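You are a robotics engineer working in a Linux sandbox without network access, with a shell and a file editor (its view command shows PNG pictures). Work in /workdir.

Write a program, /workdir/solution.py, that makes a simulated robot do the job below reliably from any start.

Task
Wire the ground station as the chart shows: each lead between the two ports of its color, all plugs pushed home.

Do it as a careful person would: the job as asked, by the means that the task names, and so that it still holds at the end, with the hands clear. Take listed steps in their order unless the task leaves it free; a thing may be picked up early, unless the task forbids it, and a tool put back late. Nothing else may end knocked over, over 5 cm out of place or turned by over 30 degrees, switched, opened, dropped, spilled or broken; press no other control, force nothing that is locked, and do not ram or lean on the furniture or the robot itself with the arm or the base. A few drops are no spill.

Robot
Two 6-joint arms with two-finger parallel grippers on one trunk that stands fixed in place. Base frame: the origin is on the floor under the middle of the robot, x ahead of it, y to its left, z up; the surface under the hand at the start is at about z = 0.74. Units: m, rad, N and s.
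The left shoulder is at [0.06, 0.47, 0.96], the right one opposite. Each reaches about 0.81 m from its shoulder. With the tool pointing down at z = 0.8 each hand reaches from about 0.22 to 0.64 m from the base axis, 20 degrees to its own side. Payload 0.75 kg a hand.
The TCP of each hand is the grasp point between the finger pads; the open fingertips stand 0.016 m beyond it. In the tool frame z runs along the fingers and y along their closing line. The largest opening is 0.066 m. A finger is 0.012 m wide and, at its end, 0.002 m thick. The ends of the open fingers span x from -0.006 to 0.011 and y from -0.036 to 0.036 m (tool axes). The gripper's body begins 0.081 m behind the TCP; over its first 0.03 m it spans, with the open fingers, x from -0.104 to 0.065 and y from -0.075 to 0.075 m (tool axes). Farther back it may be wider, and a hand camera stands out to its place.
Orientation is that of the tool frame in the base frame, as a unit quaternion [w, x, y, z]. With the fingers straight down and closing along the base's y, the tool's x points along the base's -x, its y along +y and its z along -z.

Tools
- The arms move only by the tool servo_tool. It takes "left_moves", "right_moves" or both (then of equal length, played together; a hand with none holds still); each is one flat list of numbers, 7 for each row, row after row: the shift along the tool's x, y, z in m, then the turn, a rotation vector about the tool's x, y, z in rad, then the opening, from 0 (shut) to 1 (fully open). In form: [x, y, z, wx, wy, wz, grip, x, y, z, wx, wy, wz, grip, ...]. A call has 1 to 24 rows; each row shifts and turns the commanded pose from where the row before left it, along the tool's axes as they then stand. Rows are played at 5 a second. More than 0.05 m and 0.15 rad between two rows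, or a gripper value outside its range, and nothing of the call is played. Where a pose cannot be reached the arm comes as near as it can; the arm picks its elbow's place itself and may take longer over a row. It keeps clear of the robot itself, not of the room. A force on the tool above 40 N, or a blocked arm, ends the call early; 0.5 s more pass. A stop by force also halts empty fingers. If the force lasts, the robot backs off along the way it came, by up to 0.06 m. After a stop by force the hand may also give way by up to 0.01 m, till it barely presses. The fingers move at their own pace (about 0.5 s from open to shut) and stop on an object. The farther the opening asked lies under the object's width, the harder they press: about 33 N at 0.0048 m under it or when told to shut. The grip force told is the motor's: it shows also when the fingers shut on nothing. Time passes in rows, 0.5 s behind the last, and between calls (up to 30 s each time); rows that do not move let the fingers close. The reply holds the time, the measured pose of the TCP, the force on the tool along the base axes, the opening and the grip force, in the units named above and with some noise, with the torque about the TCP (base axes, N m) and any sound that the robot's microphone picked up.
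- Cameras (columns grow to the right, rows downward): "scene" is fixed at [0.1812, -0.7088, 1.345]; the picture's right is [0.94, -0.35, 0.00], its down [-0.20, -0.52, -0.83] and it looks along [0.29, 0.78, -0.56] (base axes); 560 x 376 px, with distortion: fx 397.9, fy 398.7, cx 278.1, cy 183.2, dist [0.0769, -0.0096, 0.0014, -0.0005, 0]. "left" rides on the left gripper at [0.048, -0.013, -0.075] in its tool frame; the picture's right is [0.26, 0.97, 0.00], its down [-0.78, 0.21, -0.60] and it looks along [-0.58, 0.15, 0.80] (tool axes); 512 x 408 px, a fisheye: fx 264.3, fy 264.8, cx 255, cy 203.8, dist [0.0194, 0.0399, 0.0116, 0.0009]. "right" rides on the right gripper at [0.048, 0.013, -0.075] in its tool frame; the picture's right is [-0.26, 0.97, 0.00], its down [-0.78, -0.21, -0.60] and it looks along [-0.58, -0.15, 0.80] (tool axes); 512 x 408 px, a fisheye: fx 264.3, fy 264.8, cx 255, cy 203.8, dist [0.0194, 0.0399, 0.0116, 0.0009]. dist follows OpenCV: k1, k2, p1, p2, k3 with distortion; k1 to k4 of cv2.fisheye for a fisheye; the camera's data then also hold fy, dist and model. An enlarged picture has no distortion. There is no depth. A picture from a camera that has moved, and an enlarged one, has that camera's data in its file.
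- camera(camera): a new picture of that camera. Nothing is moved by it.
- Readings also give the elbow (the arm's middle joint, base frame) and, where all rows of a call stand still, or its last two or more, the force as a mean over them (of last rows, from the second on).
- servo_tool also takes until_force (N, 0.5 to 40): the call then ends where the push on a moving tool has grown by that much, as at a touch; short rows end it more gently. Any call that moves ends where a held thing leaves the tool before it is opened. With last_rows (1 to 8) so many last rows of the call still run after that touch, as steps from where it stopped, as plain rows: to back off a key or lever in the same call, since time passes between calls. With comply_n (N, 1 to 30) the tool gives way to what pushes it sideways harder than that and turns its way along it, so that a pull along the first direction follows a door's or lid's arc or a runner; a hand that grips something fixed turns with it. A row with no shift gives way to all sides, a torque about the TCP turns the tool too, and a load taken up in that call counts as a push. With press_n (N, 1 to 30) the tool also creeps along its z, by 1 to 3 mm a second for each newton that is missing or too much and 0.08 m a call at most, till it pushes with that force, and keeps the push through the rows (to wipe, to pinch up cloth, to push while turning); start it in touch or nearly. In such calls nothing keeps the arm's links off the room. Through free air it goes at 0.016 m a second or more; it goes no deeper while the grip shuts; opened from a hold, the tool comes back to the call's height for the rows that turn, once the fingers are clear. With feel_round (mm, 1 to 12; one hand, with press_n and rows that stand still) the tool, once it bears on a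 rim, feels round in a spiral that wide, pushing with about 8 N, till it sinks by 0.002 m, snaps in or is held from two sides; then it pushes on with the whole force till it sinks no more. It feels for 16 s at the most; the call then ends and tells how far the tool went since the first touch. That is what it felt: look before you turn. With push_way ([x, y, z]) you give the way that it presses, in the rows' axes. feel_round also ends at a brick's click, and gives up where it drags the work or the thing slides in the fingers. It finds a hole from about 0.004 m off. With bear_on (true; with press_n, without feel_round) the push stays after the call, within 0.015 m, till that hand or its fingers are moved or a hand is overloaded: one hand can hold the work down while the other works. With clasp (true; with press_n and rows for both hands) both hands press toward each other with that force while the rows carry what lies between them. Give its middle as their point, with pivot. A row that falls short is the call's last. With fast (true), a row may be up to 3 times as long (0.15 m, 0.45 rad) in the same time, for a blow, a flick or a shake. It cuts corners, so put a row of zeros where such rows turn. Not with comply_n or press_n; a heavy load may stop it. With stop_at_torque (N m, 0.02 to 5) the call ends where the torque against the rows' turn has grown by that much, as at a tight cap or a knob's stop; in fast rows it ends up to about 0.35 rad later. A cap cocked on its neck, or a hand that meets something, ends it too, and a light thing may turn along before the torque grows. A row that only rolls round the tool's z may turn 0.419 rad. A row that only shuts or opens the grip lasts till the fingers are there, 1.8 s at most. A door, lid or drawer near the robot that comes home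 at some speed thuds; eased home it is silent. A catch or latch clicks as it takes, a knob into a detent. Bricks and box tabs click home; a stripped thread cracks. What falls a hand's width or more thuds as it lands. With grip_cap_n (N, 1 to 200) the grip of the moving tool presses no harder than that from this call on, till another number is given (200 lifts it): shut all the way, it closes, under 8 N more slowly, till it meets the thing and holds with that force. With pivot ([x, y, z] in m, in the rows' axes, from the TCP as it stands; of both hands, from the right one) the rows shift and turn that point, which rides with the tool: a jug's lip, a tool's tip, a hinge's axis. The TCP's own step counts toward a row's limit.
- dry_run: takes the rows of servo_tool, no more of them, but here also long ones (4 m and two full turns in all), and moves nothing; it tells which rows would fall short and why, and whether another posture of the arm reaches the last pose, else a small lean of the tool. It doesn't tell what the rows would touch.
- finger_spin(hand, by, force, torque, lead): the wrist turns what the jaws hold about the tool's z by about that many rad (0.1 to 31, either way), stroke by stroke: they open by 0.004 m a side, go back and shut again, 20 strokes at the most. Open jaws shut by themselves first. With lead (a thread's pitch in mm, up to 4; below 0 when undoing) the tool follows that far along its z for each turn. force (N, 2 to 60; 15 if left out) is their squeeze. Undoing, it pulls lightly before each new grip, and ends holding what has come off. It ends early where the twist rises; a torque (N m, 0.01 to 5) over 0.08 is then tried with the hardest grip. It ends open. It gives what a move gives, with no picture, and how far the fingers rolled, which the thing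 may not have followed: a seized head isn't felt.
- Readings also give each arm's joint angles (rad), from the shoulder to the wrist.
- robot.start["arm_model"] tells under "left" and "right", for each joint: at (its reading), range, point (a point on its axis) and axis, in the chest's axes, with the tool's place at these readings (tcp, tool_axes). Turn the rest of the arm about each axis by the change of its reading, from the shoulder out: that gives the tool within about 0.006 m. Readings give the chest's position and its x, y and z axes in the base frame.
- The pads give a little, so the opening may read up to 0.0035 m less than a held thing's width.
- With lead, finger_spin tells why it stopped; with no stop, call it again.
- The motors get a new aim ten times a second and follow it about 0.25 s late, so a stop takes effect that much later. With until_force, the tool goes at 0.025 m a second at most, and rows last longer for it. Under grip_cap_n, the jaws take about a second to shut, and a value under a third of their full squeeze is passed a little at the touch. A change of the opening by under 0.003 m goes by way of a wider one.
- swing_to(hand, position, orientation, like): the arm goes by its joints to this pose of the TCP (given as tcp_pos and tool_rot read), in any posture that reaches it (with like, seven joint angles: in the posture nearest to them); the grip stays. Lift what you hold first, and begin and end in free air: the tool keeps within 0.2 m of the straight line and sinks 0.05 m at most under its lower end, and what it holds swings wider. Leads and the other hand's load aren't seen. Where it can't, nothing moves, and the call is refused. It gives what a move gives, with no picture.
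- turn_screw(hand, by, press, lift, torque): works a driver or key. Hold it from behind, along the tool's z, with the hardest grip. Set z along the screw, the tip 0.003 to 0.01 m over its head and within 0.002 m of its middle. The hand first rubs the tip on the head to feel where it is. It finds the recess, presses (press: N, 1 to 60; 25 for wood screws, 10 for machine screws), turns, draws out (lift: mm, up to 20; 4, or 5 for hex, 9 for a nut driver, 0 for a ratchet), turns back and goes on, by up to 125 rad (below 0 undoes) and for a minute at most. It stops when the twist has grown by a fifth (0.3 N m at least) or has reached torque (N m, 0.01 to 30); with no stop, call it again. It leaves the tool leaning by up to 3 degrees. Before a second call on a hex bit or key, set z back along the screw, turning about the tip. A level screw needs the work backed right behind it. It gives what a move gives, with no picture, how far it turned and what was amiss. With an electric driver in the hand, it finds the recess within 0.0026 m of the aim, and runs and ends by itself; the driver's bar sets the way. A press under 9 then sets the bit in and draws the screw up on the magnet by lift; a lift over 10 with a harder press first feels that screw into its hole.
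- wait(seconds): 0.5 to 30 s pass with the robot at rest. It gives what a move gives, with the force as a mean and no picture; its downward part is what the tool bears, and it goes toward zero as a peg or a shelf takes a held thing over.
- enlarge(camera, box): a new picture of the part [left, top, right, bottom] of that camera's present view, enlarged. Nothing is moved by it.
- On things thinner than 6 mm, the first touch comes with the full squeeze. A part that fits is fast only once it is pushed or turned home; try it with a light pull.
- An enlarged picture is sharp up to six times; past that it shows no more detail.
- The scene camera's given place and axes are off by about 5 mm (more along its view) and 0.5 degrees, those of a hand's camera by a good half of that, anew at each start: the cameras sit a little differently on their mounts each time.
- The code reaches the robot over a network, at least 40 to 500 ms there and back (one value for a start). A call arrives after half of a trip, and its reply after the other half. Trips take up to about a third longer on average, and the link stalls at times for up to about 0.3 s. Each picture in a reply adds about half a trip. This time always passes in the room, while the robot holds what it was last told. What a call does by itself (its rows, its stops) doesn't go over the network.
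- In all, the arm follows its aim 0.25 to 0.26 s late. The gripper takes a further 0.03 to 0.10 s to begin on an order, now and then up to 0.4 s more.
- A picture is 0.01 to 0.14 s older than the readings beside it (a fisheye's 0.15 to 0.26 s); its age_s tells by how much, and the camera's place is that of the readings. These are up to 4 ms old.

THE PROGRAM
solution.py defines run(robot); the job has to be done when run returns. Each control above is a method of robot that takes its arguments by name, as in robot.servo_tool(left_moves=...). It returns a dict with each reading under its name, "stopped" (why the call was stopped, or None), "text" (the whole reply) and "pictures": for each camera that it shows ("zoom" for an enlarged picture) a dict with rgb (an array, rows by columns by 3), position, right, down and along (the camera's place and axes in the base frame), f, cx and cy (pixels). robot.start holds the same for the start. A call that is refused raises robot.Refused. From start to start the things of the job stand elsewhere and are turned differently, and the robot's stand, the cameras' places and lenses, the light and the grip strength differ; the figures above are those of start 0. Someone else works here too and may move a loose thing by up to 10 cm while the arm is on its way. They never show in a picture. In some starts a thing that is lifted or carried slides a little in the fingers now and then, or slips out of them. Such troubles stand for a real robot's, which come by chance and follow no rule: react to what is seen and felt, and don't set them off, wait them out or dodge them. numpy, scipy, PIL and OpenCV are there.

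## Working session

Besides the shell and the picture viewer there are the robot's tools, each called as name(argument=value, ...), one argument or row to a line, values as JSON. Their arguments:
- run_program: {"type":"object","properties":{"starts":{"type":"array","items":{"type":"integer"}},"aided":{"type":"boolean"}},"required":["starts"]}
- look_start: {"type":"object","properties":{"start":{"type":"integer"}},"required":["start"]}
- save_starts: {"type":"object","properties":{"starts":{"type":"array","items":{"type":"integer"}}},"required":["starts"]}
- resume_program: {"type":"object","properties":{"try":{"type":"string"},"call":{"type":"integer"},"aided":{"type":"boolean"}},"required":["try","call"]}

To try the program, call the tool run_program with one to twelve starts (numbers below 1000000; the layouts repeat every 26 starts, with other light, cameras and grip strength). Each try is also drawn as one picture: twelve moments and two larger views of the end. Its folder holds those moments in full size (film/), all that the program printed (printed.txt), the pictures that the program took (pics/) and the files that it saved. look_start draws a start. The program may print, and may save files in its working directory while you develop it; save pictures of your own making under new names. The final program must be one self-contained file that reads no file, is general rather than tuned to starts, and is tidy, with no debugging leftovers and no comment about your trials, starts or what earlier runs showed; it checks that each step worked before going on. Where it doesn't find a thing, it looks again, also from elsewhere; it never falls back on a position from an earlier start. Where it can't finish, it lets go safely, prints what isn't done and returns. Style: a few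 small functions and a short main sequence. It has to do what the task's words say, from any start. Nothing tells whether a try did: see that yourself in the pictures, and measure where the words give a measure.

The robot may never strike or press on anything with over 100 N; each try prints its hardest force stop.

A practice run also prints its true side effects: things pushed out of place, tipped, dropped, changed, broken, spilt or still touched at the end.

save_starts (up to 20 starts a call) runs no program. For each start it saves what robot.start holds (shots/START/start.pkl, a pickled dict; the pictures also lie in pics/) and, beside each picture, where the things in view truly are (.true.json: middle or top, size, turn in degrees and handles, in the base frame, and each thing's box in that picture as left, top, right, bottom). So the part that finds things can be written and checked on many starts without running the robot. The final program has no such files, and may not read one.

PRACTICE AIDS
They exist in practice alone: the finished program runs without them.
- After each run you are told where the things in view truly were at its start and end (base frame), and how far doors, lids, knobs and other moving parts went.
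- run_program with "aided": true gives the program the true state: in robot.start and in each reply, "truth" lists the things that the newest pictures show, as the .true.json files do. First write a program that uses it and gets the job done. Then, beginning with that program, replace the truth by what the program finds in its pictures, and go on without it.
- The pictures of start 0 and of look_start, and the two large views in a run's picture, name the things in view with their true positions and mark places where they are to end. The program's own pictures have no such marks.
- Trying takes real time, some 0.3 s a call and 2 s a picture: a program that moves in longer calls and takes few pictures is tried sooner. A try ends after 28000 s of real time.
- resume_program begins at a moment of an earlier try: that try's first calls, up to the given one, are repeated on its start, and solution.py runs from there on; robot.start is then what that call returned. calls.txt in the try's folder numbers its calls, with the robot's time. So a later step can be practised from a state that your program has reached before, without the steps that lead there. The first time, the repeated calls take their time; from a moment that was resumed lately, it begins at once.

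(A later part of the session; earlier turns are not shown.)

```bash
cd /workdir && cat src/b_view.py src/c_face.py src/e_arm.py src/z_hook.py; cat dev/q.sh; cat dev/y2.py; cat dev/sub.py; ls
```

```text
# ---------------------------------------------------------------- pictures

class View:
    """A picture from a hand camera, with the camera's place as the arm reads it."""

    def __init__(self, picture, balance=1.0, shift=0.0):
        self.rgb = np.float32(picture["rgb"] * balance / 255)
        self.place = np.array(picture["position"], float) + shift
        self.axes = np.array([picture[name] for name in ("right", "down", "along")], float)
        self.focal = np.array([picture["f"], picture.get("fy", picture["f"])])
        self.centre = np.array([picture["cx"], picture["cy"]])
        self.fisheye = picture["dist"] if picture.get("model") == "fisheye" else None

    def pixels(self, points):
        """Where points of the base frame show in the picture."""
        local = (points - self.place) @ self.axes.T
        across, depth = local[..., :2], local[..., 2:]
        if self.fisheye is None:
            return across / np.maximum(depth, 1e-4) * self.focal + self.centre
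        radius = np.linalg.norm(across, axis=-1, keepdims=True) + 1e-12
        angle = np.arctan2(radius, depth)
        bent = angle * np.polyval([*self.fisheye[::-1], 1], angle ** 2)
        return across / radius * bent * self.focal + self.centre

    def flatten(self, middle, right, down, half_size, step):
        """The picture laid on a plane, and the point that each of its cells stands for."""
        columns, rows = (np.arange(-round(half / step), round(half / step) + 1) * step for half in half_size)
        points = middle + columns[None, :, None] * right + rows[:, None, None] * down
        where = self.pixels(points).astype(np.float32)
        return cv2.remap(self.rgb, where, None, cv2.INTER_LINEAR, borderMode=cv2.BORDER_REPLICATE), points


# ---------------------------------------------------------------- the boxes

def face_marks(box):
    """The marks on a box's front as (word or hole radius, offset to the right, offset down)."""
    marks = [(box, 0.0, NAME_DROP)]
    for (label, colour), right in zip(CHART[box], (-PORT_SPACING / 2, PORT_SPACING / 2)):
        marks += [(label, right, -LABEL_RISE), (HOLE_RADIUS[colour], right, 0.0)]
    return marks


def mark_pattern(box, mark, step):
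    """How bright a mark is against the face around it, on a grid of the given step."""
    fine = 0.0001
    if isinstance(mark, str):
        ink = cv2.putText(np.zeros((200, 1000), np.uint8), mark, (30, 150), cv2.FONT_HERSHEY_SIMPLEX, 5, 1, 22)
        left, top, width, height = cv2.boundingRect(ink)
        size = np.rint(np.divide(WORD_SIZE[mark], fine)).astype(int)
        pattern = cv2.resize(ink[top:top + height, left:left + width].astype(np.float32), size)
        pattern *= 1 if box == "MONITOR" else -1
    else:
        cells = np.arange(-round(mark / fine) - 6, round(mark / fine) + 7) * fine
        radius = np.hypot(*np.meshgrid(cells, cells))
        rim, hole = (radius > mark) & (radius < mark + 0.0006), radius <= mark
        pattern = np.float32(rim if box == "MONITOR" else 0.3 * rim - hole)
    pattern = cv2.GaussianBlur(np.pad(pattern, 20), (0, 0), 0.4 * step / fine)
    size = np.array(pattern.shape[::-1])
    cells = 2 * (size * fine / step // 2).astype(int) + 1
    shift = (cells - 1) / 2 - (size - 1) / 2 * fine / step
    return cv2.warpAffine(pattern, np.c_[np.eye(2) * fine / step, shift], cells)


def face_pattern(box, step):
    pattern = np.zeros((2 * round(0.036 / step) + 1, 2 * round(0.049 / step) + 1), np.float32)
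    for mark, right, down in face_marks(box):
        part = mark_pattern(box, mark, step)
        shift = (np.subtract(pattern.shape, part.shape) / 2)[::-1] + np.divide((right, down), step)
        pattern += cv2.warpAffine(part, np.c_[np.eye(2), shift], pattern.shape[::-1])
    return pattern


def relief(brightness, fine, coarse):
    """The details of a picture between two sizes, in cells."""
    return cv2.GaussianBlur(brightness, (0, 0), fine) - cv2.GaussianBlur(brightness, (0, 0), coarse)


def best_match(brightness, points, pattern):
    """The score and the middle point of the place that looks most like the pattern."""
    scores = cv2.matchTemplate(brightness, pattern, cv2.TM_CCOEFF_NORMED)
    _, score, _, (column, row) = cv2.minMaxLoc(scores)
    return score, points[row + len(pattern) // 2, column + pattern.shape[1] // 2]


def spot_faces(view, nearest=0.14):
    """For each box, the score and the rough middle of the best match of its front in the view."""
    step, found = 0.001, {box: (0.0, None) for box in CHART}
    patterns = {box: relief(face_pattern(box, step), 1, 4) for box in CHART}
    for ahead in np.geomspace(nearest, 2.7 * nearest, 26):
        for lean in (-0.07, 0, 0.07):
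            middle = np.array([view.place[0] + ahead, view.place[1], DESK + PORT_HEIGHT])
            flat, points = view.flatten(middle, turn(lean * X) @ -Y, turn(lean * X) @ -Z, (0.14, 0.07), step)
            details = relief(flat.max(2), 1, 4)
            for box, pattern in patterns.items():
                found[box] = max(found[box], best_match(details, points, pattern), key=lambda match: match[0])
    return found


def find_mark(view, box, mark, expected, skew, reach):
    """The score and the place of one mark, sought on the face within reach of where it is expected."""
    step = 0.0002
    pattern = mark_pattern(box, mark, step)
    flat, points = view.flatten(expected, skew @ -Y, skew @ -Z, np.array(pattern.shape[::-1]) * step / 2 + reach, step)
    return best_match(cv2.GaussianBlur(flat.max(2), (0, 0), 1), points, pattern)


def fit_face(view, box, middle):
    """A score, and the middle and the skew of a box's front as this view has them. A finger may hide one mark."""
    marks = face_marks(box)
    offsets = np.array([(0, -right, -down) for _, right, down in marks])
    pose = np.r_[middle, 0, 0, 0]

    def places(pose):
        return pose[:3] + offsets @ turn(pose[3:]).T

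    for reach in (0.007, 0.004, 0.002):
        scores, seen = zip(*(find_mark(view, box, mark, place, turn(pose[3:]), reach)
                             for (mark, _, _), place in zip(marks, places(pose))))
        seen = view.pixels(np.array(seen))
        pose = least_squares(lambda p: np.r_[(view.pixels(places(p)) - seen).ravel(), 5 * p[3:]], pose, loss="soft_l1").x
    return sorted(scores)[1], pose[:3], turn(pose[3:])

# ---------------------------------------------------------------- the arms

def find_fingertip(view, pos, rot, side, near):
    """The score and the apparent place of an open finger's rear corner. The finger near the camera looks steeper."""
    inner, outer = (0.32, 0.35) if near else (0.65, 0.235)
    outward, back = np.meshgrid(*[np.arange(-70, 71) * 0.0002] * 2)
    finger = (outward > np.maximum(0, inner * (-back - 0.01))) & (back < -outer * outward)
    flat, points = view.flatten(pos + rot @ (FINGERTIP * (1, side, 1)), side * rot[:, 1], rot[:, 0], (0.025, 0.025), 0.0002)
    return best_match(relief(np.log(flat.max(2) + 0.05), 2, 8), points, relief(np.float32(~finger), 3, 8))


class Arm:
    """One arm. Its joints stick, so it keeps track of its command and of how far each joint trails it."""

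    def __init__(self, robot, side):
        self.robot, self.side, self.sign = robot, side, 1 if side == "left" else -1
        self.model = robot.start["arm_model"][side]
        self.shoulder = np.add(robot.start["chest position"], self.model["point"][1])
        self.read(robot.start)
        self.aim, self.opening = (self.pos, self.rot), WIDE
        self.trail = np.outer((-1, 1), (0.005, 0.011, 0.006, 0.006, 0.006, 0.005))
        self.lens = View(robot.start["pictures"][side])
        self.mount = self.rot.T @ (self.lens.place - self.pos), self.lens.axes @ self.rot
        self.balance, self.mount_error = white_balance(self.lens), np.zeros(3)

    def read(self, reply):
        self.pos = np.array(reply[self.side + "_tcp_pos"])
        self.rot = Rotation.from_quat(np.roll(reply[self.side + "_tool_rot"], -1)).as_matrix()
        self.joints = np.array(reply[self.side + "_joint angles"])
        self.width = reply[self.side + "_width"]
        self.heard = reply["text"]

    def reaches(self, pos, rot):
        """Whether the pose lies clear of the body, and well within the arm's length and the wrist's range."""
        wrist = pos - 0.2 * rot[:, 2] - self.shoulder
        length = np.linalg.norm(wrist)
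        if not 0.2 < length < 0.58 or any(pos[0] + CORNERS @ rot[0] < LEAST_AHEAD):
            return False
        dip = np.arccos(length / 0.606) - np.arcsin(wrist[2] / length)
        forearm = Rotation.from_euler("ZY", [np.arctan2(wrist[1], wrist[0]), dip + np.pi / 2]).as_matrix()
        swivel, bend, spin = np.abs(Rotation.from_matrix(forearm.T @ rot).as_euler("ZYZ"))
        return swivel < 1.8 and 0.27 < bend < 2.1 and spin < 2.95

    def jacobian(self):
        rot, shift, joints = np.eye(3), np.zeros(3), []
        for angle, at, axis, point in zip(self.joints, *(self.model[name] for name in ("at", "axis", "point"))):
            if any(axis):
                axis, point = rot @ axis, rot @ point + shift
                joints.append((axis, point))
                step = turn(axis * (angle - at))
                rot, shift = step @ rot, step @ (shift - point) + point
        tcp = rot @ self.model["tcp"] + shift
        return np.array([[*np.cross(axis, tcp - point), *axis] for axis, point in joints]).T

    def joint_gap(self, pos, rot):
        """How far each joint has to go to bring the tool to a nearby pose."""
        return np.linalg.lstsq(self.jacobian(), np.r_[pos - self.pos, turn_between(self.rot, rot)], rcond=0.01)[0]

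    def call(self, tool, **arguments):
        try:
            return getattr(self.robot, tool)(**arguments)
        except self.robot.Refused as refusal:
            raise Trouble(f"the robot refused {tool}: {refusal}")

    def play(self, poses):
        for first in range(0, len(poses), 24):
            part, rows = poses[first:first + 24], []
            for (last_pos, last_rot), (pos, rot) in zip([self.aim] + part, part):
                rows += [*last_rot.T @ (pos - last_pos), *last_rot.T @ turn_between(last_rot, rot), self.opening / WIDE]
            reply = self.call("servo_tool", **{self.side + "_moves": [float(number) for number in rows]})
            self.read(reply)
            self.aim = part[-1]
            if reply["stopped"] or "out of reach" in reply["text"]:
                self.aim = self.pos, self.rot
                raise Trouble(f"the {self.side} arm did not get through: {reply['stopped'] or 'out of reach'}")

    def path(self, pos, rot, step):
        """Poses along a straight line. In a wide turn the fingers point farther down, which keeps the wrist bent."""
        start, first, last = self.aim[0], angles_of(self.aim[1]), angles_of(rot)
        dip = np.array([0, 0, min(first[2], last[2], abs(last[0] - first[0]) / 5)])
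        count = int(max(distance(pos, start) / step, (np.abs(last - first) + 2 * dip).sum() / 7)) + 1
        return [(start + (pos - start) * part, attitude(*first + (last - first) * part - dip * np.sin(np.pi * part)))
                for part in np.arange(1, count + 1) / count]

    def move(self, pos, rot=None, step=0.035):
        self.play(self.path(np.array(pos), self.aim[1] if rot is None else rot, step))

    def grip(self, opening):
        self.opening = opening
        self.play([self.aim])

    def nudge(self, pos, rot, learn=True, push=0.0):
        """Goes to a nearby pose, commanding each joint as far beyond it as it will trail and yield to a forward push."""
        gap, joints, jacobian = self.joint_gap(pos, rot), np.arange(6), self.jacobian()
        way, moving = np.int8(gap > 0), np.abs(gap) > (0.0004, 0.0004, 0.0005, 0.002, 0.0015, 0.004)
        trail = np.where(moving, self.trail[way, joints], self.trail.mean(0))
        beyond = jacobian @ (trail + push * jacobian[0] / JOINT_STIFFNESS)
        self.move(pos + beyond[:3], turn(beyond[3:]) @ rot, step=0.008)
        if learn:
            surprise = (self.joint_gap(*self.aim) - trail) * moving
            self.trail += 0.4 * surprise
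            self.trail[way, joints] += 0.4 * surprise

    def settle(self, pos, rot, within):
        for _ in range(5):
            self.nudge(pos, rot)
            if distance(self.pos, pos) < within:
                break
            if np.linalg.norm(turn_between(self.rot, rot)) < 0.015:
                rot = self.rot

    def look(self, point=None, half_width=None):
        """A picture with the hand at rest: the whole view, or a part around a point, enlarged."""
        self.play([self.aim])
        if point is None:
            picture = self.call("camera", camera=self.side)["pictures"][self.side]
        else:
            self.lens.place, self.lens.axes = self.pos + self.rot @ (self.mount[0] + self.mount_error), self.mount[1] @ self.rot.T
            middle = np.clip(self.lens.pixels(point), half_width, np.array(self.lens.rgb.shape[1::-1]) - half_width)
            box = [int(edge) for edge in (*middle - half_width, *middle + half_width)]
            picture = self.call("enlarge", camera=self.side, box=box)["pictures"]["zoom"]
        return View(picture, self.balance, self.rot @ self.mount_error)

    def calibrate(self):
        """Finds how far the camera sits off its mount, from where the open fingertips show in its picture."""
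        for x, y in ((0.29, 0.2), (0.27, 0.1), (0.33, 0.28)):
            self.move((x, y * self.sign, DESK + 0.2), attitude(0, 0, 0))
            view = self.look()
            scores, tips = zip(*(find_fingertip(view, self.pos, self.rot, side, side != self.sign) for side in (1, -1)))
            NOTE('tips', scores=np.array(scores) * 100)
            if min(scores) > 0.55:
                towards = self.rot.T @ (np.mean(tips, axis=0) - view.place) * WIDE / distance(*tips)
                self.mount_error = FINGERTIP * (1, 0, 1) - towards - self.rot.T @ (view.place - self.pos)
                NOTE('mount', error=self.mount_error * 1000)
                return

    def park(self):
        self.move(self.aim[0] + 0.02 * Z + max(0, DESK + 0.1 - self.aim[0][2]) * Z)
        self.move(np.array([np.clip(self.aim[0][0], 0.29, 0.36), self.aim[0][1], DESK + 0.18]))
        self.opening = WIDE
        self.move(np.array([0.29, 0.3 * self.sign, DESK + 0.23]), attitude(0, 0, 0))
        if distance(self.pos, self.aim[0]) > 0.025:
            NOTE('resync', off=(self.pos - self.aim[0]) * 1000)
            self.aim = self.pos, self.rot



# ======================================================== development hooks
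import pickle, sys, traceback
np.set_printoptions(precision=3, suppress=True, linewidth=200)
MOST_ROUNDS = 26
LOG, STATE = [], dict(calls=0, reply=None, moved=None, arm=None)
def fmt(v):
    if isinstance(v, np.ndarray): return '[' + ' '.join(f'{x:.3f}' if np.abs(v).max() < 0.8 and np.abs(v).max() > 0.2 and len(v) == 3 and abs(v[2] - 0.76) < 0.06 else f'{x:.1f}' for x in v) + ']'
    return f'{v:.2f}' if isinstance(v, float) else str(v)
def true_plug(colour, pos):
    t = [t for t in (STATE['reply'].get('truth') or []) if t['name'] == colour + ' plug']
    return min(t, key=lambda t: distance(np.array(t['centre']), pos), default=None)
def NOTE(tag, **k):
    extra = ''
    if tag in ('before', 'in', 'felt', 'push'):
        a, r = STATE['arm'], STATE['moved']; t = true_plug(k.pop('colour'), a.pos)
        extra = f" F{fmt(np.array(r[a.side + '_wrist_force']))} w{a.width * 1000:.1f} {r.get('heard') or ''}" + (f" true {t['centre']} {t['yaw']} {t['tilt']}" if t else '')
        if tag == 'felt': extra += ' | ' + ' '.join(l for l in r['text'].split('\n') if ':' not in l or 'stop' in l or 'fe' in l[:3])[:300]
    _print(f"{STATE['calls']:4d}", tag, ' '.join(f'{n}={fmt(v)}' for n, v in k.items()) + extra, file=NOTES, flush=True)
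NOTES, _print = open('notes.txt', 'w'), print
def print(*a):
    _print(*a, file=NOTES, flush=True)
    if str(a[0]).startswith(('All', 'Not')): _print(*a)
class Proxy:
    def __init__(self, robot): self._r = robot; self.start = robot.start; self.Refused = robot.Refused
    def __getattr__(self, name):
        f = getattr(self._r, name)
        def call(**k):
            r = f(**k); STATE['calls'] += 1; STATE['time'] = r.get('time'); STATE['reply'] = r
            if name == 'servo_tool': STATE['moved'] = r
            else: STATE['pic'] = next(iter(r['pictures'].values()))
            return r
        return call
_look = Arm.look
def look(self, *a):
    v = _look(self, *a); STATE['arm'] = self
    LOG.append(dict(tag=sys._getframe(1).f_code.co_name, call=STATE['calls'], side=self.side, pic=STATE['pic'], balance=self.balance, truth=STATE['reply'].get('truth'), pos=self.pos, rot=self.rot, width=self.width, shift=self.rot @ self.mount_error))
    return v
Arm.look = look
_fit = fit_body
def fit_body(view, guess):
    p = _fit(view, guess); a = STATE['arm']; t = true_plug(guess.colour, guess.centre)
    LOG[-1].update(guess=(guess.colour, guess.centre, guess.axis), fit=p and (p.centre, p.axis))
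    if p:
        B = np.array([FORWARD, Y, UP]) @ a.rot.T; ax = B @ p.axis
        NOTE('  fit', q=float(QUALITY[0]), tool=B @ (p.centre - a.pos - a.rot @ HELD) * 1000, yaw_pitch=np.degrees(ax[1:]), w=a.width * 1000, true=t and (t['centre'], t['yaw'], t['tilt']))
    else: NOTE('  fit failed', q=float(QUALITY[0]))
    return p
_run = run
def run(robot):
    try: _run(Proxy(robot))
    except Exception: traceback.print_exc(file=sys.stdout)
    finally:
        for e in LOG: e['pic'] = dict(e['pic'], rgb=None, png=cv2.imencode('.png', e['pic']['rgb'])[1])
        pickle.dump(LOG, open('log.pkl', 'wb'))
#!/bin/bash
# very compact: tugs, troubles and missed pushes
for r in "$@"; do f=runs/$r/notes.txt; [ -f $f ] || f=runs/$r/printed.txt
echo "== $r"
awk '/ push /{last=$0; if(index($0,"snap")) {last=""; skip=1} else if(skip){last=""}; next} {if(last!="")print "MISS" last; last=""; skip=0}
/ handle /{printf "%s%s %s %s%s%s %s %s\n", "", $1, substr($3,8), $4 " " $5, "] ", substr($7,6), substr($8,5), ($10=="crowded=True"?"crowded":"") ($11=="pinned=0.00"?"":" " $11)}
/ tug /{print "      " $0} /fit failed|resync| again /{print "      " $0} /^[a-zA-Z]/{print "   !! " $0}' $f | cut -c1-130; done
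# replay: what would the new planner do at each logged round
exec(open('dev/u6.py').read().split("def work")[0])
def work(run):
    out=[run]
    for call,l,D,ports,arms in replay(run):
        import time; t=time.time()
        s=next_step(D,ports,False)
        w=l.split()
        out.append(f"  {call} old {w[2][7:]} {w[6][5:]} | "+('none' if not s else f"{s.port.box}{s.port.label} {s.arm.side} {s.spot.centre[:2].round(3)}"+('' if s.end is None else f" DRAG h={angles_of(s.rot)[0]:.0f} room={s.spot.room} -> {s.end[:2].round(2)}"))+f" {time.time()-t:.1f}s")
    return out
if __name__=='__main__':
    with Pool(2) as p:
        for o in p.imap(work,sys.argv[1:]): print('\n'.join(o))
def sub(f,a,b):
    f='src/'+f+'.py'; s=open(f).read(); assert s.count(a)==1,(f,a,s.count(a)); open(f,'w').write(s.replace(a,b))
def func(f,name,new,indent=''):
    """replace a whole def"""
    import re
    f='src/'+f+'.py'; s=open(f).read()
    m=re.search(r'^'+indent+r'def '+name+r'\(.*?\n(?=\n+'+(indent and '(?:'+indent+r'|)')+r'\S|\Z)',s,re.S|re.M); assert m,name
    open(f,'w').write(s[:m.start()]+new.lstrip('\n')+s[m.end():])
dev
grid.py
mk.sh
mont.py
mont2.py
pics
runs
shots
solution.py
src
src_016
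src_017
src_022
src_024
start0
v
```

```bash
cd /workdir && sed -n 200,232p src/f_work.py; ls runs | tail -30; cat dev/u6.py
```

```text
def pick_up(arm, plug, ports):
    def locate(desk, plug):
        nearer = min(desk.plugs(plug.colour), key=lambda other: distance(other.centre, plug.centre), default=None)
        return nearer, nearer and grasp_attitude(arm, nearer, ports, 40)

    plug, rot = hover(arm, plug, grasp_attitude(arm, plug, ports, 40), locate)
    arm.opening = NARROW + 0.014 * np.linalg.norm(np.cross(plug.axis, rot @ FORWARD))
    arm.move(plug.centre - rot @ HELD + 0.032 * rot @ UP, rot)
    for attempt in range(4):
        nearer = fit_body(arm.look(plug.centre, 70), plug)
        rot = nearer and grasp_attitude(arm, nearer, ports, 40)
        if rot is None:
            raise Trouble(f"from close by, the {plug.colour} plug did not lie to hand")
        agreed, plug = attempt and distance(nearer.centre, plug.centre) < 0.005, nearer
        if agreed:
            break
        arm.settle(plug.centre - rot @ HELD + 0.016 * rot @ UP, rot, 0.002)
    close_on(arm, plug, rot)
    held_plug(arm, plug.colour)


def line_up(arm, port, rot):
    """Holds the plug before its port. Returns the tool's pose for the pin to touch the hole, pointing straight in."""
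    place, skew, _ = port.views[arm]
    pin = BODY_LENGTH / 2 + PIN_LENGTH[port.colour]
    goal = place - pin * X - rot @ HELD
    for attempt in range(5):
        viewpoint = goal - (0.018 + 0.002 * attempt) * X - 0.004 * arm.sign * rot[:, 1]
        arm.move(viewpoint - 0.01 * X, rot)
        arm.settle(viewpoint, rot, 0.002)
        view = arm.look(arm.pos + arm.rot @ (HELD + 0.012 * FORWARD), 60)
        plug = held_plug(arm, port.colour, view)
022_start45
022_start48
022_start49
022_start50
023_start20
023_start4
024_start25
024_start26
024_start31
024_start34
024_start35
024_start38
024_start39
024_start45
024_start48
024_start49
024_start62
024_start74
025_start10
025_start18
025_start25
025_start37
025_start38
025_start45
025_start48
025_start49
025_start50
025_start7
025_start74
025_start9
exec(open('dev/t1.py').read().split("if __name__")[0])
import glob,os,re
from multiprocessing import Pool
def replay(run):
    """yields call, note line, desks, ports, arms for each handle event"""
    s=int(run.split('start')[1]); arms,ports,T,off=setup(s%26); log=loadlog(run)
    f=f'runs/{run}/notes.txt' if os.path.exists(f'runs/{run}/notes.txt') else f'runs/{run}/printed.txt'
    lines=open(f).read().split('\n')
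    for l in lines:
        m=re.search(r' box box=(\w+) arm=(\w+) score=\S+ seen=\[(.*?)\]',l)
        if m:
            c=np.array([float(x) for x in m[3].split()])
            for p,d in zip([p for p in ports if p.box==m[1]],(0.03,-0.03)): p.place=np.array([c[0],c[1]+d,0.78])
    for p in ports:
        p.views={}
        for arm in arms:
            rot = plugging_attitude(arm, p.box, p.place)
            if arm.reaches(p.place - BODY_LENGTH / 2 * X - rot @ HELD, rot): p.views[arm]=(p.place,np.eye(3),rot)
    for l in lines:
        w=l.split()
        if len(w)>2 and w[1]=='seated':
            [p for p in ports if 'port='+p.box+p.label==w[2]][0].filled='None' not in l
        if len(w)>2 and w[1]=='handle':
            call=int(w[0]); D={a:[] for a in arms}
            for e in log:
                if e['tag']=='look_over' and call-26<=e['call']<=call:
                    D[arms[e['side']=='right']].append(DeskMap(View(e['pic'],e['balance'],e['shift']),np.array([ports[0].place[0]-0.17,e['pos'][1]]),(0.21,0.24)))
            yield call,l,D,ports,arms
def work(run):
    out=[]
    for call,l,D,ports,arms in replay(run):
        for pl in loose_plugs(D,ports):
            port=port_for(pl,ports); n=pinned_length(pl,port,ports)
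            if n:
                d=plan_tug(D,pl,port,ports) if 'port='+port.box+port.label in l else 0
                out.append(f"{run} {call} {pl.colour} {pl.centre} {port.box}{port.label} {n:.3f} {d and (d[0].side,d[1].centre,angles_of(d[2]),d[3])}")
    return out
if __name__=='__main__':
    with Pool(2) as p:
        for o in p.imap(work,[os.path.basename(r) for r in sorted(glob.glob('runs/02[12]_*'))]):
            for l in o: print(l)
```

```bash
cd /workdir && cp -r src src_025 && dev/q.sh 025_start49 025_start25 025_start10 025_start18 | head -150
```

```text
== 025_start49
101 yellow at=[0.419 0.220] RECEIVERAV left 
   !! the yellow plug sits badly in the fingers
163 blue at=[0.383 -0.176] MONITORDC right 
243 yellow at=[0.405 0.198] RECEIVERAV left crowded pinned=0.02
       243 tug arm=right at=[0.334 0.042 0.746] angles=[72.8 0.0 30.0] end=[0.390 -0.040 0.747] room=26.00
300 yellow at=[0.378 0.149] RECEIVERAV left crowded pinned=0.02
       300 tug arm=right at=[0.364 -0.013 0.746] angles=[74.9 0.0 30.0] end=[0.360 -0.080 0.747] room=26.00
356 yellow at=[0.377 0.114] RECEIVERAV left crowded pinned=0.01
       356 tug arm=right at=[0.340 -0.018 0.746] angles=[-50.9 0.0 30.0] end=[0.330 -0.080 0.747] room=26.00
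   !! the yellow lead did not lie to hand where it had been seen
395 yellow at=[0.377 0.114] RECEIVERAV left crowded pinned=0.01
       395 tug arm=right at=[0.358 -0.117 0.746] angles=[-50.1 0.0 30.0] end=[0.300 -0.160 0.747] room=16.00
   !! the yellow lead did not lie to hand where it had been seen
434 yellow at=[0.378 0.113] RECEIVERAV left crowded pinned=0.02
       434 tug arm=right at=[0.337 -0.049 0.746] angles=[-72.1 0.0 30.0] end=[0.300 -0.120 0.747] room=16.00
   !! the yellow lead did not lie to hand where it had been seen
476 yellow at=[0.500 -0.308] RECORDERIN None 
       476 tug arm=left at=[0.337 -0.032 0.746] angles=[-92.0 0.0 30.0] end=[0.300 0.040 0.747] room=26.00
   !! from close by, the cable did not lie to hand
518 yellow at=[0.378 0.114] RECEIVERAV left crowded pinned=0.01
       518 tug arm=right at=[0.340 -0.024 0.746] angles=[-53.2 0.0 30.0] end=[0.330 -0.080 0.747] room=26.00
   !! the yellow lead did not lie to hand where it had been seen
557 yellow at=[0.501 -0.308] RECORDERIN None 
       557 tug arm=right at=[0.388 -0.153 0.746] angles=[-24.8 0.0 30.0] end=[0.300 0.040 0.747] room=16.00
   !! the yellow lead did not lie to hand where it had been seen
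596 yellow at=[0.378 0.114] RECEIVERAV left crowded pinned=0.01
678 blue at=[0.449 0.231] POWERB None 
       678 tug arm=left at=[0.422 0.138 0.746] angles=[-122.1 0.0 30.0] end=[0.390 0.040 0.746] room=26.00
       719 again w=10.70
MISS 727 push err=[7.8 0.0 -0.8] push=17.50 F[-27.2 9.8 6.0] w11.0  true [0.519, 0.21, 0.779] 105.0 93
       755 again w=11.00
MISS 764 push err=[9.8 0.4 -0.4] push=17.50 F[-27.6 -7.9 8.9] w11.0  true [0.517, -0.211, 0.779] -83.0 93
797 yellow at=[0.479 -0.180] RECORDERIN None crowded
       797 tug arm=right at=[0.446 -0.137 0.746] angles=[83.4 0.0 30.0] end=[0.390 -0.120 0.747] room=26.00
869 blue at=[0.418 0.162] POWERB left crowded
951 yellow at=[0.415 -0.169] RECORDERIN right crowded
   !! the yellow lead did not lie to hand where it had been seen
1003 yellow at=[0.415 -0.169] RECORDERIN right crowded
   !! the yellow lead did not lie to hand where it had been seen
1055 yellow at=[0.415 -0.169] RECORDERIN right crowded
      1055 tug arm=left at=[0.380 -0.116 0.746] angles=[-53.2 0.0 30.0] end=[0.360 -0.040 0.746] room=16.00
   !! the yellow lead did not lie to hand where it had been seen
1107 red at=[0.365 0.256] RECEIVERDC left 
1189 yellow at=[0.415 -0.169] RECORDERIN right crowded
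   !! the yellow lead did not lie to hand where it had been seen
1246 red at=[0.328 -0.133] POWERA left 
1329 green at=[0.250 -0.161] MONITORAV None 
      1329 tug arm=right at=[0.257 -0.115 0.746] angles=[-91.6 0.0 30.0] end=[0.330 -0.080 0.746] room=26.00
      1383 again w=11.00
MISS1391 push err=[7.2 0.2 -1.3] push=17.50 F[-28.9 9.0 7.5] w11.0  true [0.519, 0.21, 0.779] 99.0 92
1442 green at=[0.306 -0.159] MONITORAV right 
1525 yellow at=[0.415 -0.170] RECORDERIN right crowded
      1531   fit failed q=0.50
   !! from close by, the yellow plug did not lie to hand
      1552 again w=11.00
MISS1560 push err=[6.6 -0.2 -1.1] push=17.50 F[-31.6 8.9 4.2] w11.0  true [0.519, 0.21, 0.78] 97.0 91
1616 yellow at=[0.416 -0.171] RECORDERIN right crowded
      1616 tug arm=left at=[0.355 0.092 0.746] angles=[43.0 0.0 30.0] end=[0.330 0.160 0.746] room=16.00
1711 yellow at=[0.394 -0.132] RECORDERIN right crowded
   !! the yellow plug sits badly in the fingers
      1759 again w=10.70
MISS1767 push err=[6.9 0.1 -1.1] push=17.50 F[-28.5 8.6 4.8] w10.7  true [0.519, 0.21, 0.779] 99.0 92
1823 green at=[0.293 0.140] RECORDEROUT right crowded pinned=0.02
      1823 tug arm=right at=[0.384 -0.169 0.746] angles=[112.3 0.0 30.0] end=[0.390 -0.240 0.746] room=26.00
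   !! Not pushed home: RECORDER IN, RECORDER OUT
== 025_start25
101 yellow at=[0.447 0.253] RECEIVERAV left 
180 blue at=[0.343 -0.119] MONITORDC right 
257 red at=[0.307 0.376] RECEIVERDC left 
334 yellow at=[0.377 -0.178] RECORDERIN right 
411 green at=[0.237 -0.253] MONITORAV None 
       411 tug arm=right at=[0.240 -0.201 0.746] angles=[115.6 -0.0 30.0] end=[0.300 -0.160 0.746] room=26.00
491 green at=[0.339 -0.213] MONITORAV right 
571 green at=[0.247 0.166] RECORDEROUT None 
       571 tug arm=left at=[0.259 0.121 0.746] angles=[100.6 0.0 30.0] end=[0.330 0.080 0.746] room=26.00
654 green at=[0.324 0.122] RECORDEROUT right 
759 red at=[0.416 -0.096] POWERA None crowded pinned=0.03
       807 tug arm=right at=[0.397 0.075 0.747] angles=[103.2 0.0 30.0] end=[0.300 0.040 0.746] room=16.00
   !! the blue lead did not lie to hand where it had been seen
898 red at=[0.416 -0.096] POWERA left crowded pinned=0.03
       946 tug arm=right at=[0.397 0.074 0.746] angles=[104.0 0.0 30.0] end=[0.300 0.040 0.746] room=16.00
   !! the blue lead did not lie to hand where it had been seen
1037 red at=[0.416 -0.096] POWERA None crowded pinned=0.03
      1085 tug arm=right at=[0.397 0.076 0.746] angles=[102.5 0.0 30.0] end=[0.300 -0.000 0.747] room=16.00
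   !! the blue lead did not lie to hand where it had been seen
      1224 tug arm=right at=[0.395 0.085 0.747] angles=[104.2 0.0 30.0] end=[0.300 0.040 0.746] room=16.00
   !! the blue lead did not lie to hand where it had been seen
   !! Not pushed home: POWER A, POWER B
== 025_start10
101 red at=[0.533 0.263] RECEIVERDC None 
       101 tug arm=right at=[0.456 -0.045 0.746] angles=[81.0 0.0 30.0] end=[0.300 -0.200 0.747] room=26.00
156 yellow at=[0.355 0.359] RECEIVERAV left 
234 yellow at=[0.416 -0.140] RECORDERIN right 
318 red at=[0.413 0.110] RECEIVERDC left crowded
       318 tug arm=left at=[0.382 0.007 0.746] angles=[-110.8 0.0 30.0] end=[0.330 -0.040 0.747] room=26.00
387 red at=[0.371 0.051] RECEIVERDC left 
471 blue at=[0.306 -0.113] MONITORDC right 
550 blue at=[0.409 0.259] POWERB left crowded
       550 tug arm=right at=[0.383 -0.050 0.746] angles=[102.6 0.0 30.0] end=[0.420 -0.200 0.746] room=26.00
624 blue at=[0.385 0.109] POWERB left 
700 red at=[0.377 -0.014] POWERA left crowded
       700 tug arm=left at=[0.296 0.142 0.746] angles=[108.5 0.0 30.0] end=[0.390 0.280 0.747] room=26.00
784 red at=[0.354 0.079] POWERA left crowded
       784 tug arm=left at=[0.309 0.193 0.746] angles=[-78.0 0.0 30.0] end=[0.360 0.280 0.746] room=26.00
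869 red at=[0.321 0.160] POWERA left crowded
       869 tug arm=left at=[0.301 0.217 0.746] angles=[110.4 -0.0 30.0] end=[0.300 0.280 0.747] room=26.00
952 red at=[0.318 0.217] POWERA left 
   !! the red plug sits badly in the fingers
1036 red at=[0.312 0.224] POWERA left 
1114 green at=[0.235 -0.250] MONITORAV None 
      1114 tug arm=right at=[0.238 -0.201 0.746] angles=[118.9 0.0 30.0] end=[0.300 -0.160 0.746] room=26.00
1200 green at=[0.302 -0.206] MONITORAV right 
1285 green at=[0.262 0.155] RECORDEROUT right 
   !! All eight plugs are home.
== 025_start18
104 red at=[0.489 0.218] RECEIVERDC left 
183 yellow at=[0.320 0.196] RECEIVERAV left 
261 yellow at=[0.475 -0.272] RECORDERIN None 
       261 tug arm=right at=[0.442 -0.155 0.746] angles=[80.3 0.0 30.0] end=[0.360 -0.000 0.747] room=26.00
325 blue at=[0.351 -0.342] MONITORDC right 
407 yellow at=[0.374 -0.115] RECORDERIN right crowded
       407 tug arm=left at=[0.363 -0.063 0.746] angles=[-76.0 0.0 30.0] end=[0.300 -0.040 0.747] room=26.00
482 blue at=[0.462 0.102] POWERB None crowded
       482 tug arm=right at=[0.446 0.051 0.747] angles=[58.8 0.0 30.0] end=[0.390 -0.000 0.746] room=26.00
555 blue at=[0.418 0.062] POWERB left 
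630 yellow at=[0.352 -0.099] RECORDERIN right crowded
       630 tug arm=left at=[0.305 0.028 0.746] angles=[-34.2 0.0 30.0] end=[0.300 0.080 0.747] room=26.00
708 yellow at=[0.355 -0.063] RECORDERIN right crowded
787 red at=[0.377 -0.169] POWERA right crowded
       787 tug arm=left at=[0.339 -0.114 0.746] angles=[-61.2 0.0 30.0] end=[0.300 -0.080 0.747] room=26.00
873 red at=[0.361 -0.137] POWERA right crowded
       873 tug arm=right at=[0.316 -0.099 0.746] angles=[124.7 0.0 30.0] end=[0.300 -0.040 0.747] room=26.00
956 red at=[0.334 -0.108] POWERA right 
1040 green at=[0.223 -0.341] MONITORAV None 
      1040 tug arm=right at=[0.226 -0.295 0.746] angles=[133.5 0.0 30.0] end=[0.300 -0.240 0.746] room=26.00
1128 green at=[0.345 -0.283] MONITORAV right 
1209 green at=[0.238 -0.003] RECORDEROUT right 
   !! All eight plugs are home.
```

```bash
cd /workdir && dev/q.sh 025_start38 | head -60; grep -n "MISS\| push " runs/025_start38/notes.txt | awk 'NR>=0' | grep -n "0.51[0-9], -0.0[0-9]*" | head -50 | cut -c1-150
```

```text
== 025_start38
101 red at=[0.367 0.351] RECEIVERDC left 
179 red at=[0.520 -0.132] POWERA None 
       179 tug arm=right at=[0.496 -0.093 0.746] angles=[-42.0 0.0 30.0] end=[0.360 -0.040 0.747] room=26.00
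241 red at=[0.389 -0.082] POWERA left crowded
   !! the red plug sits badly in the fingers
303 blue at=[0.360 -0.199] MONITORDC right 
380 red at=[0.386 -0.095] POWERA left crowded
       380 tug arm=right at=[0.361 -0.057 0.746] angles=[-61.3 0.0 30.0] end=[0.300 -0.040 0.746] room=16.00
448 blue at=[0.432 0.198] POWERB left 
528 yellow at=[0.428 0.279] RECEIVERAV left crowded
       528 tug arm=left at=[0.357 0.168 0.746] angles=[48.5 0.0 30.0] end=[0.300 0.120 0.746] room=26.00
   !! the yellow lead did not lie to hand where it had been seen
580 yellow at=[0.381 -0.140] RECORDERIN right 
MISS 625 push err=[12.8 0.6 -0.9] push=17.50 F[-22.2 -7.2 -1.6] w10.8  true [0.516, -0.04, 0.78] -91.0 90
MISS 647 push err=[13.3 0.5 -0.9] push=17.50 F[-22.5 -11.1 -6.1] w10.8  true [0.516, -0.04, 0.78] -93.0 89
MISS 669 push err=[13.6 0.4 0.7] push=17.50 F[-23.5 -9.4 5.2] w10.8  true [0.517, -0.04, 0.78] -87.0 91
MISS 684 push err=[2.6 1.9 -0.8] push=7.50 F[-11.4 -4.5 1.4] w10.8  true [0.506, -0.038, 0.783] -93.0 89
MISS 705 push err=[14.3 -1.3 -1.5] push=17.50 F[-25.5 -12.7 7.0] w11.0  true [0.517, -0.04, 0.78] -88.0 90
MISS 727 push err=[12.9 1.4 -0.7] push=17.50 F[-16.0 -5.1 -5.8] w10.8  true [0.516, -0.04, 0.78] -92.0 89
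   !! the yellow plug did not snap into RECORDER IN
779 yellow at=[0.431 -0.059] RECORDERIN right 
MISS 824 push err=[13.2 0.1 -1.2] push=17.50 F[-25.9 -12.8 5.6] w11.0  true [0.517, -0.041, 0.78] -89.0 90
MISS 846 push err=[14.1 0.3 -1.8] push=17.50 F[-24.7 -13.2 0.0] w11.0  true [0.517, -0.04, 0.78] -88.0 90
MISS 861 push err=[1.8 1.8 -0.8] push=7.50 F[-8.2 -3.1 -2.3] w10.8  true [0.505, -0.038, 0.778] -97.0 88
MISS 877 push err=[2.2 0.4 0.4] push=7.50 F[-14.0 -4.9 1.9] w10.8  true [0.506, -0.04, 0.783] -97.0 88
MISS 892 push err=[2.1 0.9 -2.1] push=7.50 F[-9.0 -3.9 -4.6] w10.8  true [0.505, -0.037, 0.779] -95.0 89
MISS 913 push err=[13.6 2.0 -1.2] push=17.50 F[-26.0 -11.8 5.2] w10.8  true [0.517, -0.04, 0.78] -91.0 90
   !! the yellow plug did not snap into RECORDER IN
965 yellow at=[0.433 0.278] RECEIVERAV left crowded
       965 tug arm=left at=[0.336 0.163 0.746] angles=[48.9 0.0 30.0] end=[0.330 0.080 0.746] room=16.00
1038 yellow at=[0.411 0.223] RECEIVERAV left crowded
      1038 tug arm=right at=[0.389 -0.068 0.746] angles=[8.5 0.0 30.0] end=[0.300 -0.120 0.747] room=26.00
1110 yellow at=[0.414 0.223] RECEIVERAV left crowded
1188 green at=[0.291 -0.248] MONITORAV right 
1269 red at=[0.276 -0.105] POWERA left  pinned=0.14
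      1269 tug arm=left at=[0.359 0.162 0.746] angles=[54.3 0.0 30.0] end=[0.360 0.240 0.746] room=26.00
1353 red at=[0.298 -0.047] POWERA left crowded pinned=0.15
      1353 tug arm=left at=[0.298 0.164 0.746] angles=[-106.4 -0.0 30.0] end=[0.420 0.280 0.746] room=26.00
1437 yellow at=[0.345 -0.101] RECORDERIN right 
      1437 tug arm=left at=[0.327 -0.058 0.746] angles=[-72.3 0.0 30.0] end=[0.420 -0.000 0.746] room=26.00
1522 yellow at=[0.442 -0.049] RECORDERIN left 
1603 red at=[0.312 0.048] POWERA left  pinned=0.04
      1603 tug arm=left at=[0.332 0.179 0.746] angles=[-93.9 0.0 30.0] end=[0.300 0.280 0.746] room=26.00
1691 green at=[0.388 0.161] RECORDEROUT None crowded
      1691 tug arm=right at=[0.391 0.112 0.746] angles=[83.0 0.0 30.0] end=[0.390 0.040 0.746] room=26.00
1777 green at=[0.395 0.086] RECORDEROUT right 
1854 red at=[0.346 0.141] POWERA left 
   !! All eight plugs are home.
35:150: 617 push err=[7.1 0.5 -0.2] push=2.50 F[-5.1 -3.9 0.9] w10.8  true [0.511, -0.04, 0.78] -95.0 89
36:151: 618 push err=[8.7 0.4 -0.4] push=2.50 F[-6.1 -5.1 1.9] w10.8  true [0.512, -0.04, 0.78] -94.0 89
37:152: 619 push err=[9.4 0.7 -0.3] push=2.50 F[-8.3 -5.9 2.2] w10.8  true [0.513, -0.04, 0.78] -95.0 89
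38:153: 620 push err=[10.4 0.4 -0.3] push=5.00 F[-10.6 -6.5 2.9] w10.8  true [0.514, -0.04, 0.78] -94.0 89
39:154: 621 push err=[11.6 0.4 -0.8] push=7.50 F[-13.6 -5.6 3.6] w10.8  true [0.515, -0.04, 0.78] -93.0 89
40:155: 622 push err=[11.8 0.5 -0.8] push=10.00 F[-14.9 -8.4 2.9] w10.8  true [0.515, -0.04, 0.78] -93.0 89
41:156: 623 push err=[12.1 0.3 -0.7] push=12.50 F[-16.7 -6.4 2.8] w10.8  true [0.516, -0.04, 0.78] -92.0 89
42:157: 624 push err=[12.6 0.6 -0.9] push=15.00 F[-22.3 -10.7 5.0] w10.8  true [0.516, -0.04, 0.78] -91.0 89
43:158: 625 push err=[12.8 0.6 -0.9] push=17.50 F[-22.2 -7.2 -1.6] w10.8  true [0.516, -0.04, 0.78] -91.0 90
48:166: 639 push err=[9.0 0.2 -0.7] push=2.50 F[-7.4 -4.6 1.4] w10.8  true [0.512, -0.04, 0.78] -94.0 89
49:167: 640 push err=[10.4 0.4 -0.5] push=2.50 F[-9.7 -6.7 3.7] w10.8  true [0.513, -0.04, 0.781] -96.0 88
50:168: 641 push err=[10.9 0.2 -0.7] push=2.50 F[-4.1 2.6 -0.6] w10.8  true [0.514, -0.04, 0.781] -95.0 89
51:169: 642 push err=[11.6 0.7 -0.8] push=5.00 F[-11.2 -7.7 4.1] w10.8  true [0.515, -0.04, 0.78] -95.0 89
52:170: 643 push err=[12.6 0.2 -0.7] push=7.50 F[-15.5 -10.3 4.3] w10.8  true [0.515, -0.04, 0.781] -95.0 89
53:171: 644 push err=[13.1 0.5 -1.0] push=10.00 F[-19.7 -9.6 4.8] w10.8  true [0.516, -0.04, 0.78] -94.0 89
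54:172: 645 push err=[13.1 0.4 -1.1] push=12.50 F[-12.6 -3.3 0.7] w10.8  true [0.516, -0.04, 0.78] -93.0 89
55:173: 646 push err=[13.2 0.4 -1.1] push=15.00 F[-22.7 -11.6 0.3] w10.8  true [0.516, -0.04, 0.78] -93.0 89
56:174: 647 push err=[13.3 0.5 -0.9] push=17.50 F[-22.5 -11.1 -6.1] w10.8  true [0.516, -0.04, 0.78] -93.0 89
63:184: 664 push err=[8.7 -0.2 1.1] push=10.00 F[-5.7 -0.1 0.0] w10.8  true [0.512, -0.04, 0.78] -89.0 90
64:185: 665 push err=[10.8 -0.1 1.2] push=10.00 F[-11.4 -5.9 2.7] w10.8  true [0.514, -0.04, 0.78] -89.0 90
65:186: 666 push err=[11.8 0.0 1.2] push=10.00 F[-14.9 -7.5 5.6] w10.8  true [0.515, -0.04, 0.78] -90.0 90
66:187: 667 push err=[12.9 0.2 0.9] push=12.50 F[-21.5 -10.8 6.3] w10.8  true [0.516, -0.04, 0.78] -90.0 90
67:188: 668 push err=[13.3 0.4 0.7] push=15.00 F[-24.5 -11.4 7.3] w11.0  true [0.516, -0.04, 0.78] -88.0 90
68:189: 669 push err=[13.6 0.4 0.7] push=17.50 F[-23.5 -9.4 5.2] w10.8  true [0.517, -0.04, 0.78] -87.0 91
80:207: 699 push err=[8.7 -2.0 -0.8] push=7.50 F[-5.0 -3.0 -0.6] w10.8  true [0.512, -0.04, 0.78] -92.0 89
81:208: 700 push err=[11.1 -1.9 -1.0] push=7.50 F[-12.8 -8.3 2.4] w10.8  true [0.514, -0.04, 0.78] -93.0 89
82:209: 701 push err=[12.3 -1.7 -1.0] push=7.50 F[-15.0 -10.3 4.9] w10.8  true [0.515, -0.04, 0.78] -94.0 89
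83:210: 702 push err=[12.9 -1.8 -0.8] push=10.00 F[-18.7 -12.5 5.3] w10.8  true [0.516, -0.04, 0.78] -93.0 89
84:211: 703 push err=[13.3 -1.7 -0.9] push=12.50 F[-20.8 -9.2 5.3] w10.8  true [0.516, -0.04, 0.78] -93.0 89
85:212: 704 push err=[13.9 -1.4 -1.2] push=15.00 F[-23.8 -11.3 5.4] w10.8  true [0.517, -0.04, 0.78] -92.0 90
86:213: 705 push err=[14.3 -1.3 -1.5] push=17.50 F[-25.5 -12.7 7.0] w11.0  true [0.517, -0.04, 0.78] -88.0 90
93:223: 721 push err=[8.0 1.2 -0.2] push=7.50 F[-5.5 -2.0 -6.0] w10.8  true [0.512, -0.04, 0.781] -95.0 89
94:224: 722 push err=[9.5 1.1 -0.5] push=7.50 F[-7.6 -3.4 0.0] w10.8  true [0.513, -0.04, 0.781] -94.0 89
95:225: 723 push err=[10.1 1.4 -0.7] push=7.50 F[-10.3 -5.6 1.9] w10.8  true [0.514, -0.04, 0.78] -94.0 89
96:226: 724 push err=[11.1 1.1 -0.8] push=10.00 F[-12.8 -5.6 0.5] w10.8  true [0.514, -0.04, 0.78] -94.0 89
97:227: 725 push err=[12.0 1.5 -0.9] push=12.50 F[-14.4 -4.6 1.3] w10.8  true [0.515, -0.04, 0.78] -93.0 89
98:228: 726 push err=[12.5 1.5 -0.8] push=15.00 F[-16.0 -6.3 -1.1] w10.8  true [0.516, -0.04, 0.78] -92.0 89
99:229: 727 push err=[12.9 1.4 -0.7] push=17.50 F[-16.0 -5.1 -5.8] w10.8  true [0.516, -0.04, 0.78] -92.0 89
105:256: 817 push err=[7.2 -0.1 -0.2] push=5.00 F[-4.1 -2.4 -1.8] w11.0  true [0.511, -0.04, 0.781] -93.0 89
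106:257: 818 push err=[8.4 -0.3 -0.4] push=5.00 F[-6.3 -3.1 0.1] w11.0  true [0.512, -0.041, 0.78] -92.0 89
107:258: 819 push err=[10.0 -0.3 -0.6] push=7.50 F[-10.1 -5.5 1.7] w11.0  true [0.514, -0.04, 0.78] -93.0 89
108:259: 820 push err=[11.0 -0.3 -0.6] push=7.50 F[-12.6 -7.1 3.1] w11.0  true [0.515, -0.04, 0.78] -93.0 89
109:260: 821 push err=[11.5 -0.2 -0.7] push=10.00 F[-13.3 -8.2 3.3] w11.0  true [0.515, -0.04, 0.78] -92.0 89
110:261: 822 push err=[12.3 0.0 -0.6] push=12.50 F[-17.5 -10.0 3.2] w11.0  true [0.516, -0.04, 0.78] -91.0 89
111:262: 823 push err=[12.8 -0.2 -0.7] push=15.00 F[-18.9 -8.7 2.9] w11.0  true [0.516, -0.041, 0.78] -90.0 89
112:263: 824 push err=[13.2 0.1 -1.2] push=17.50 F[-25.9 -12.8 5.6] w11.0  true [0.517, -0.041, 0.78] -89.0 90
117:271: 838 push err=[8.1 -0.2 -0.5] push=2.50 F[-5.6 -4.4 1.8] w10.8  true [0.511, -0.04, 0.781] -96.0 89
118:272: 839 push err=[9.4 -0.1 -0.8] push=2.50 F[-8.6 -5.9 1.7] w10.8  true [0.513, -0.04, 0.781] -95.0 89
119:273: 840 push err=[9.7 -0.0 -0.8] push=2.50 F[-8.7 -6.5 2.1] w10.8  true [0.513, -0.04, 0.781] -95.0 89
120:274: 841 push err=[10.5 0.1 -0.7] push=5.00 F[-9.9 -5.3 0.8] w10.8  true [0.514, -0.04, 0.781] -95.0 89
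```

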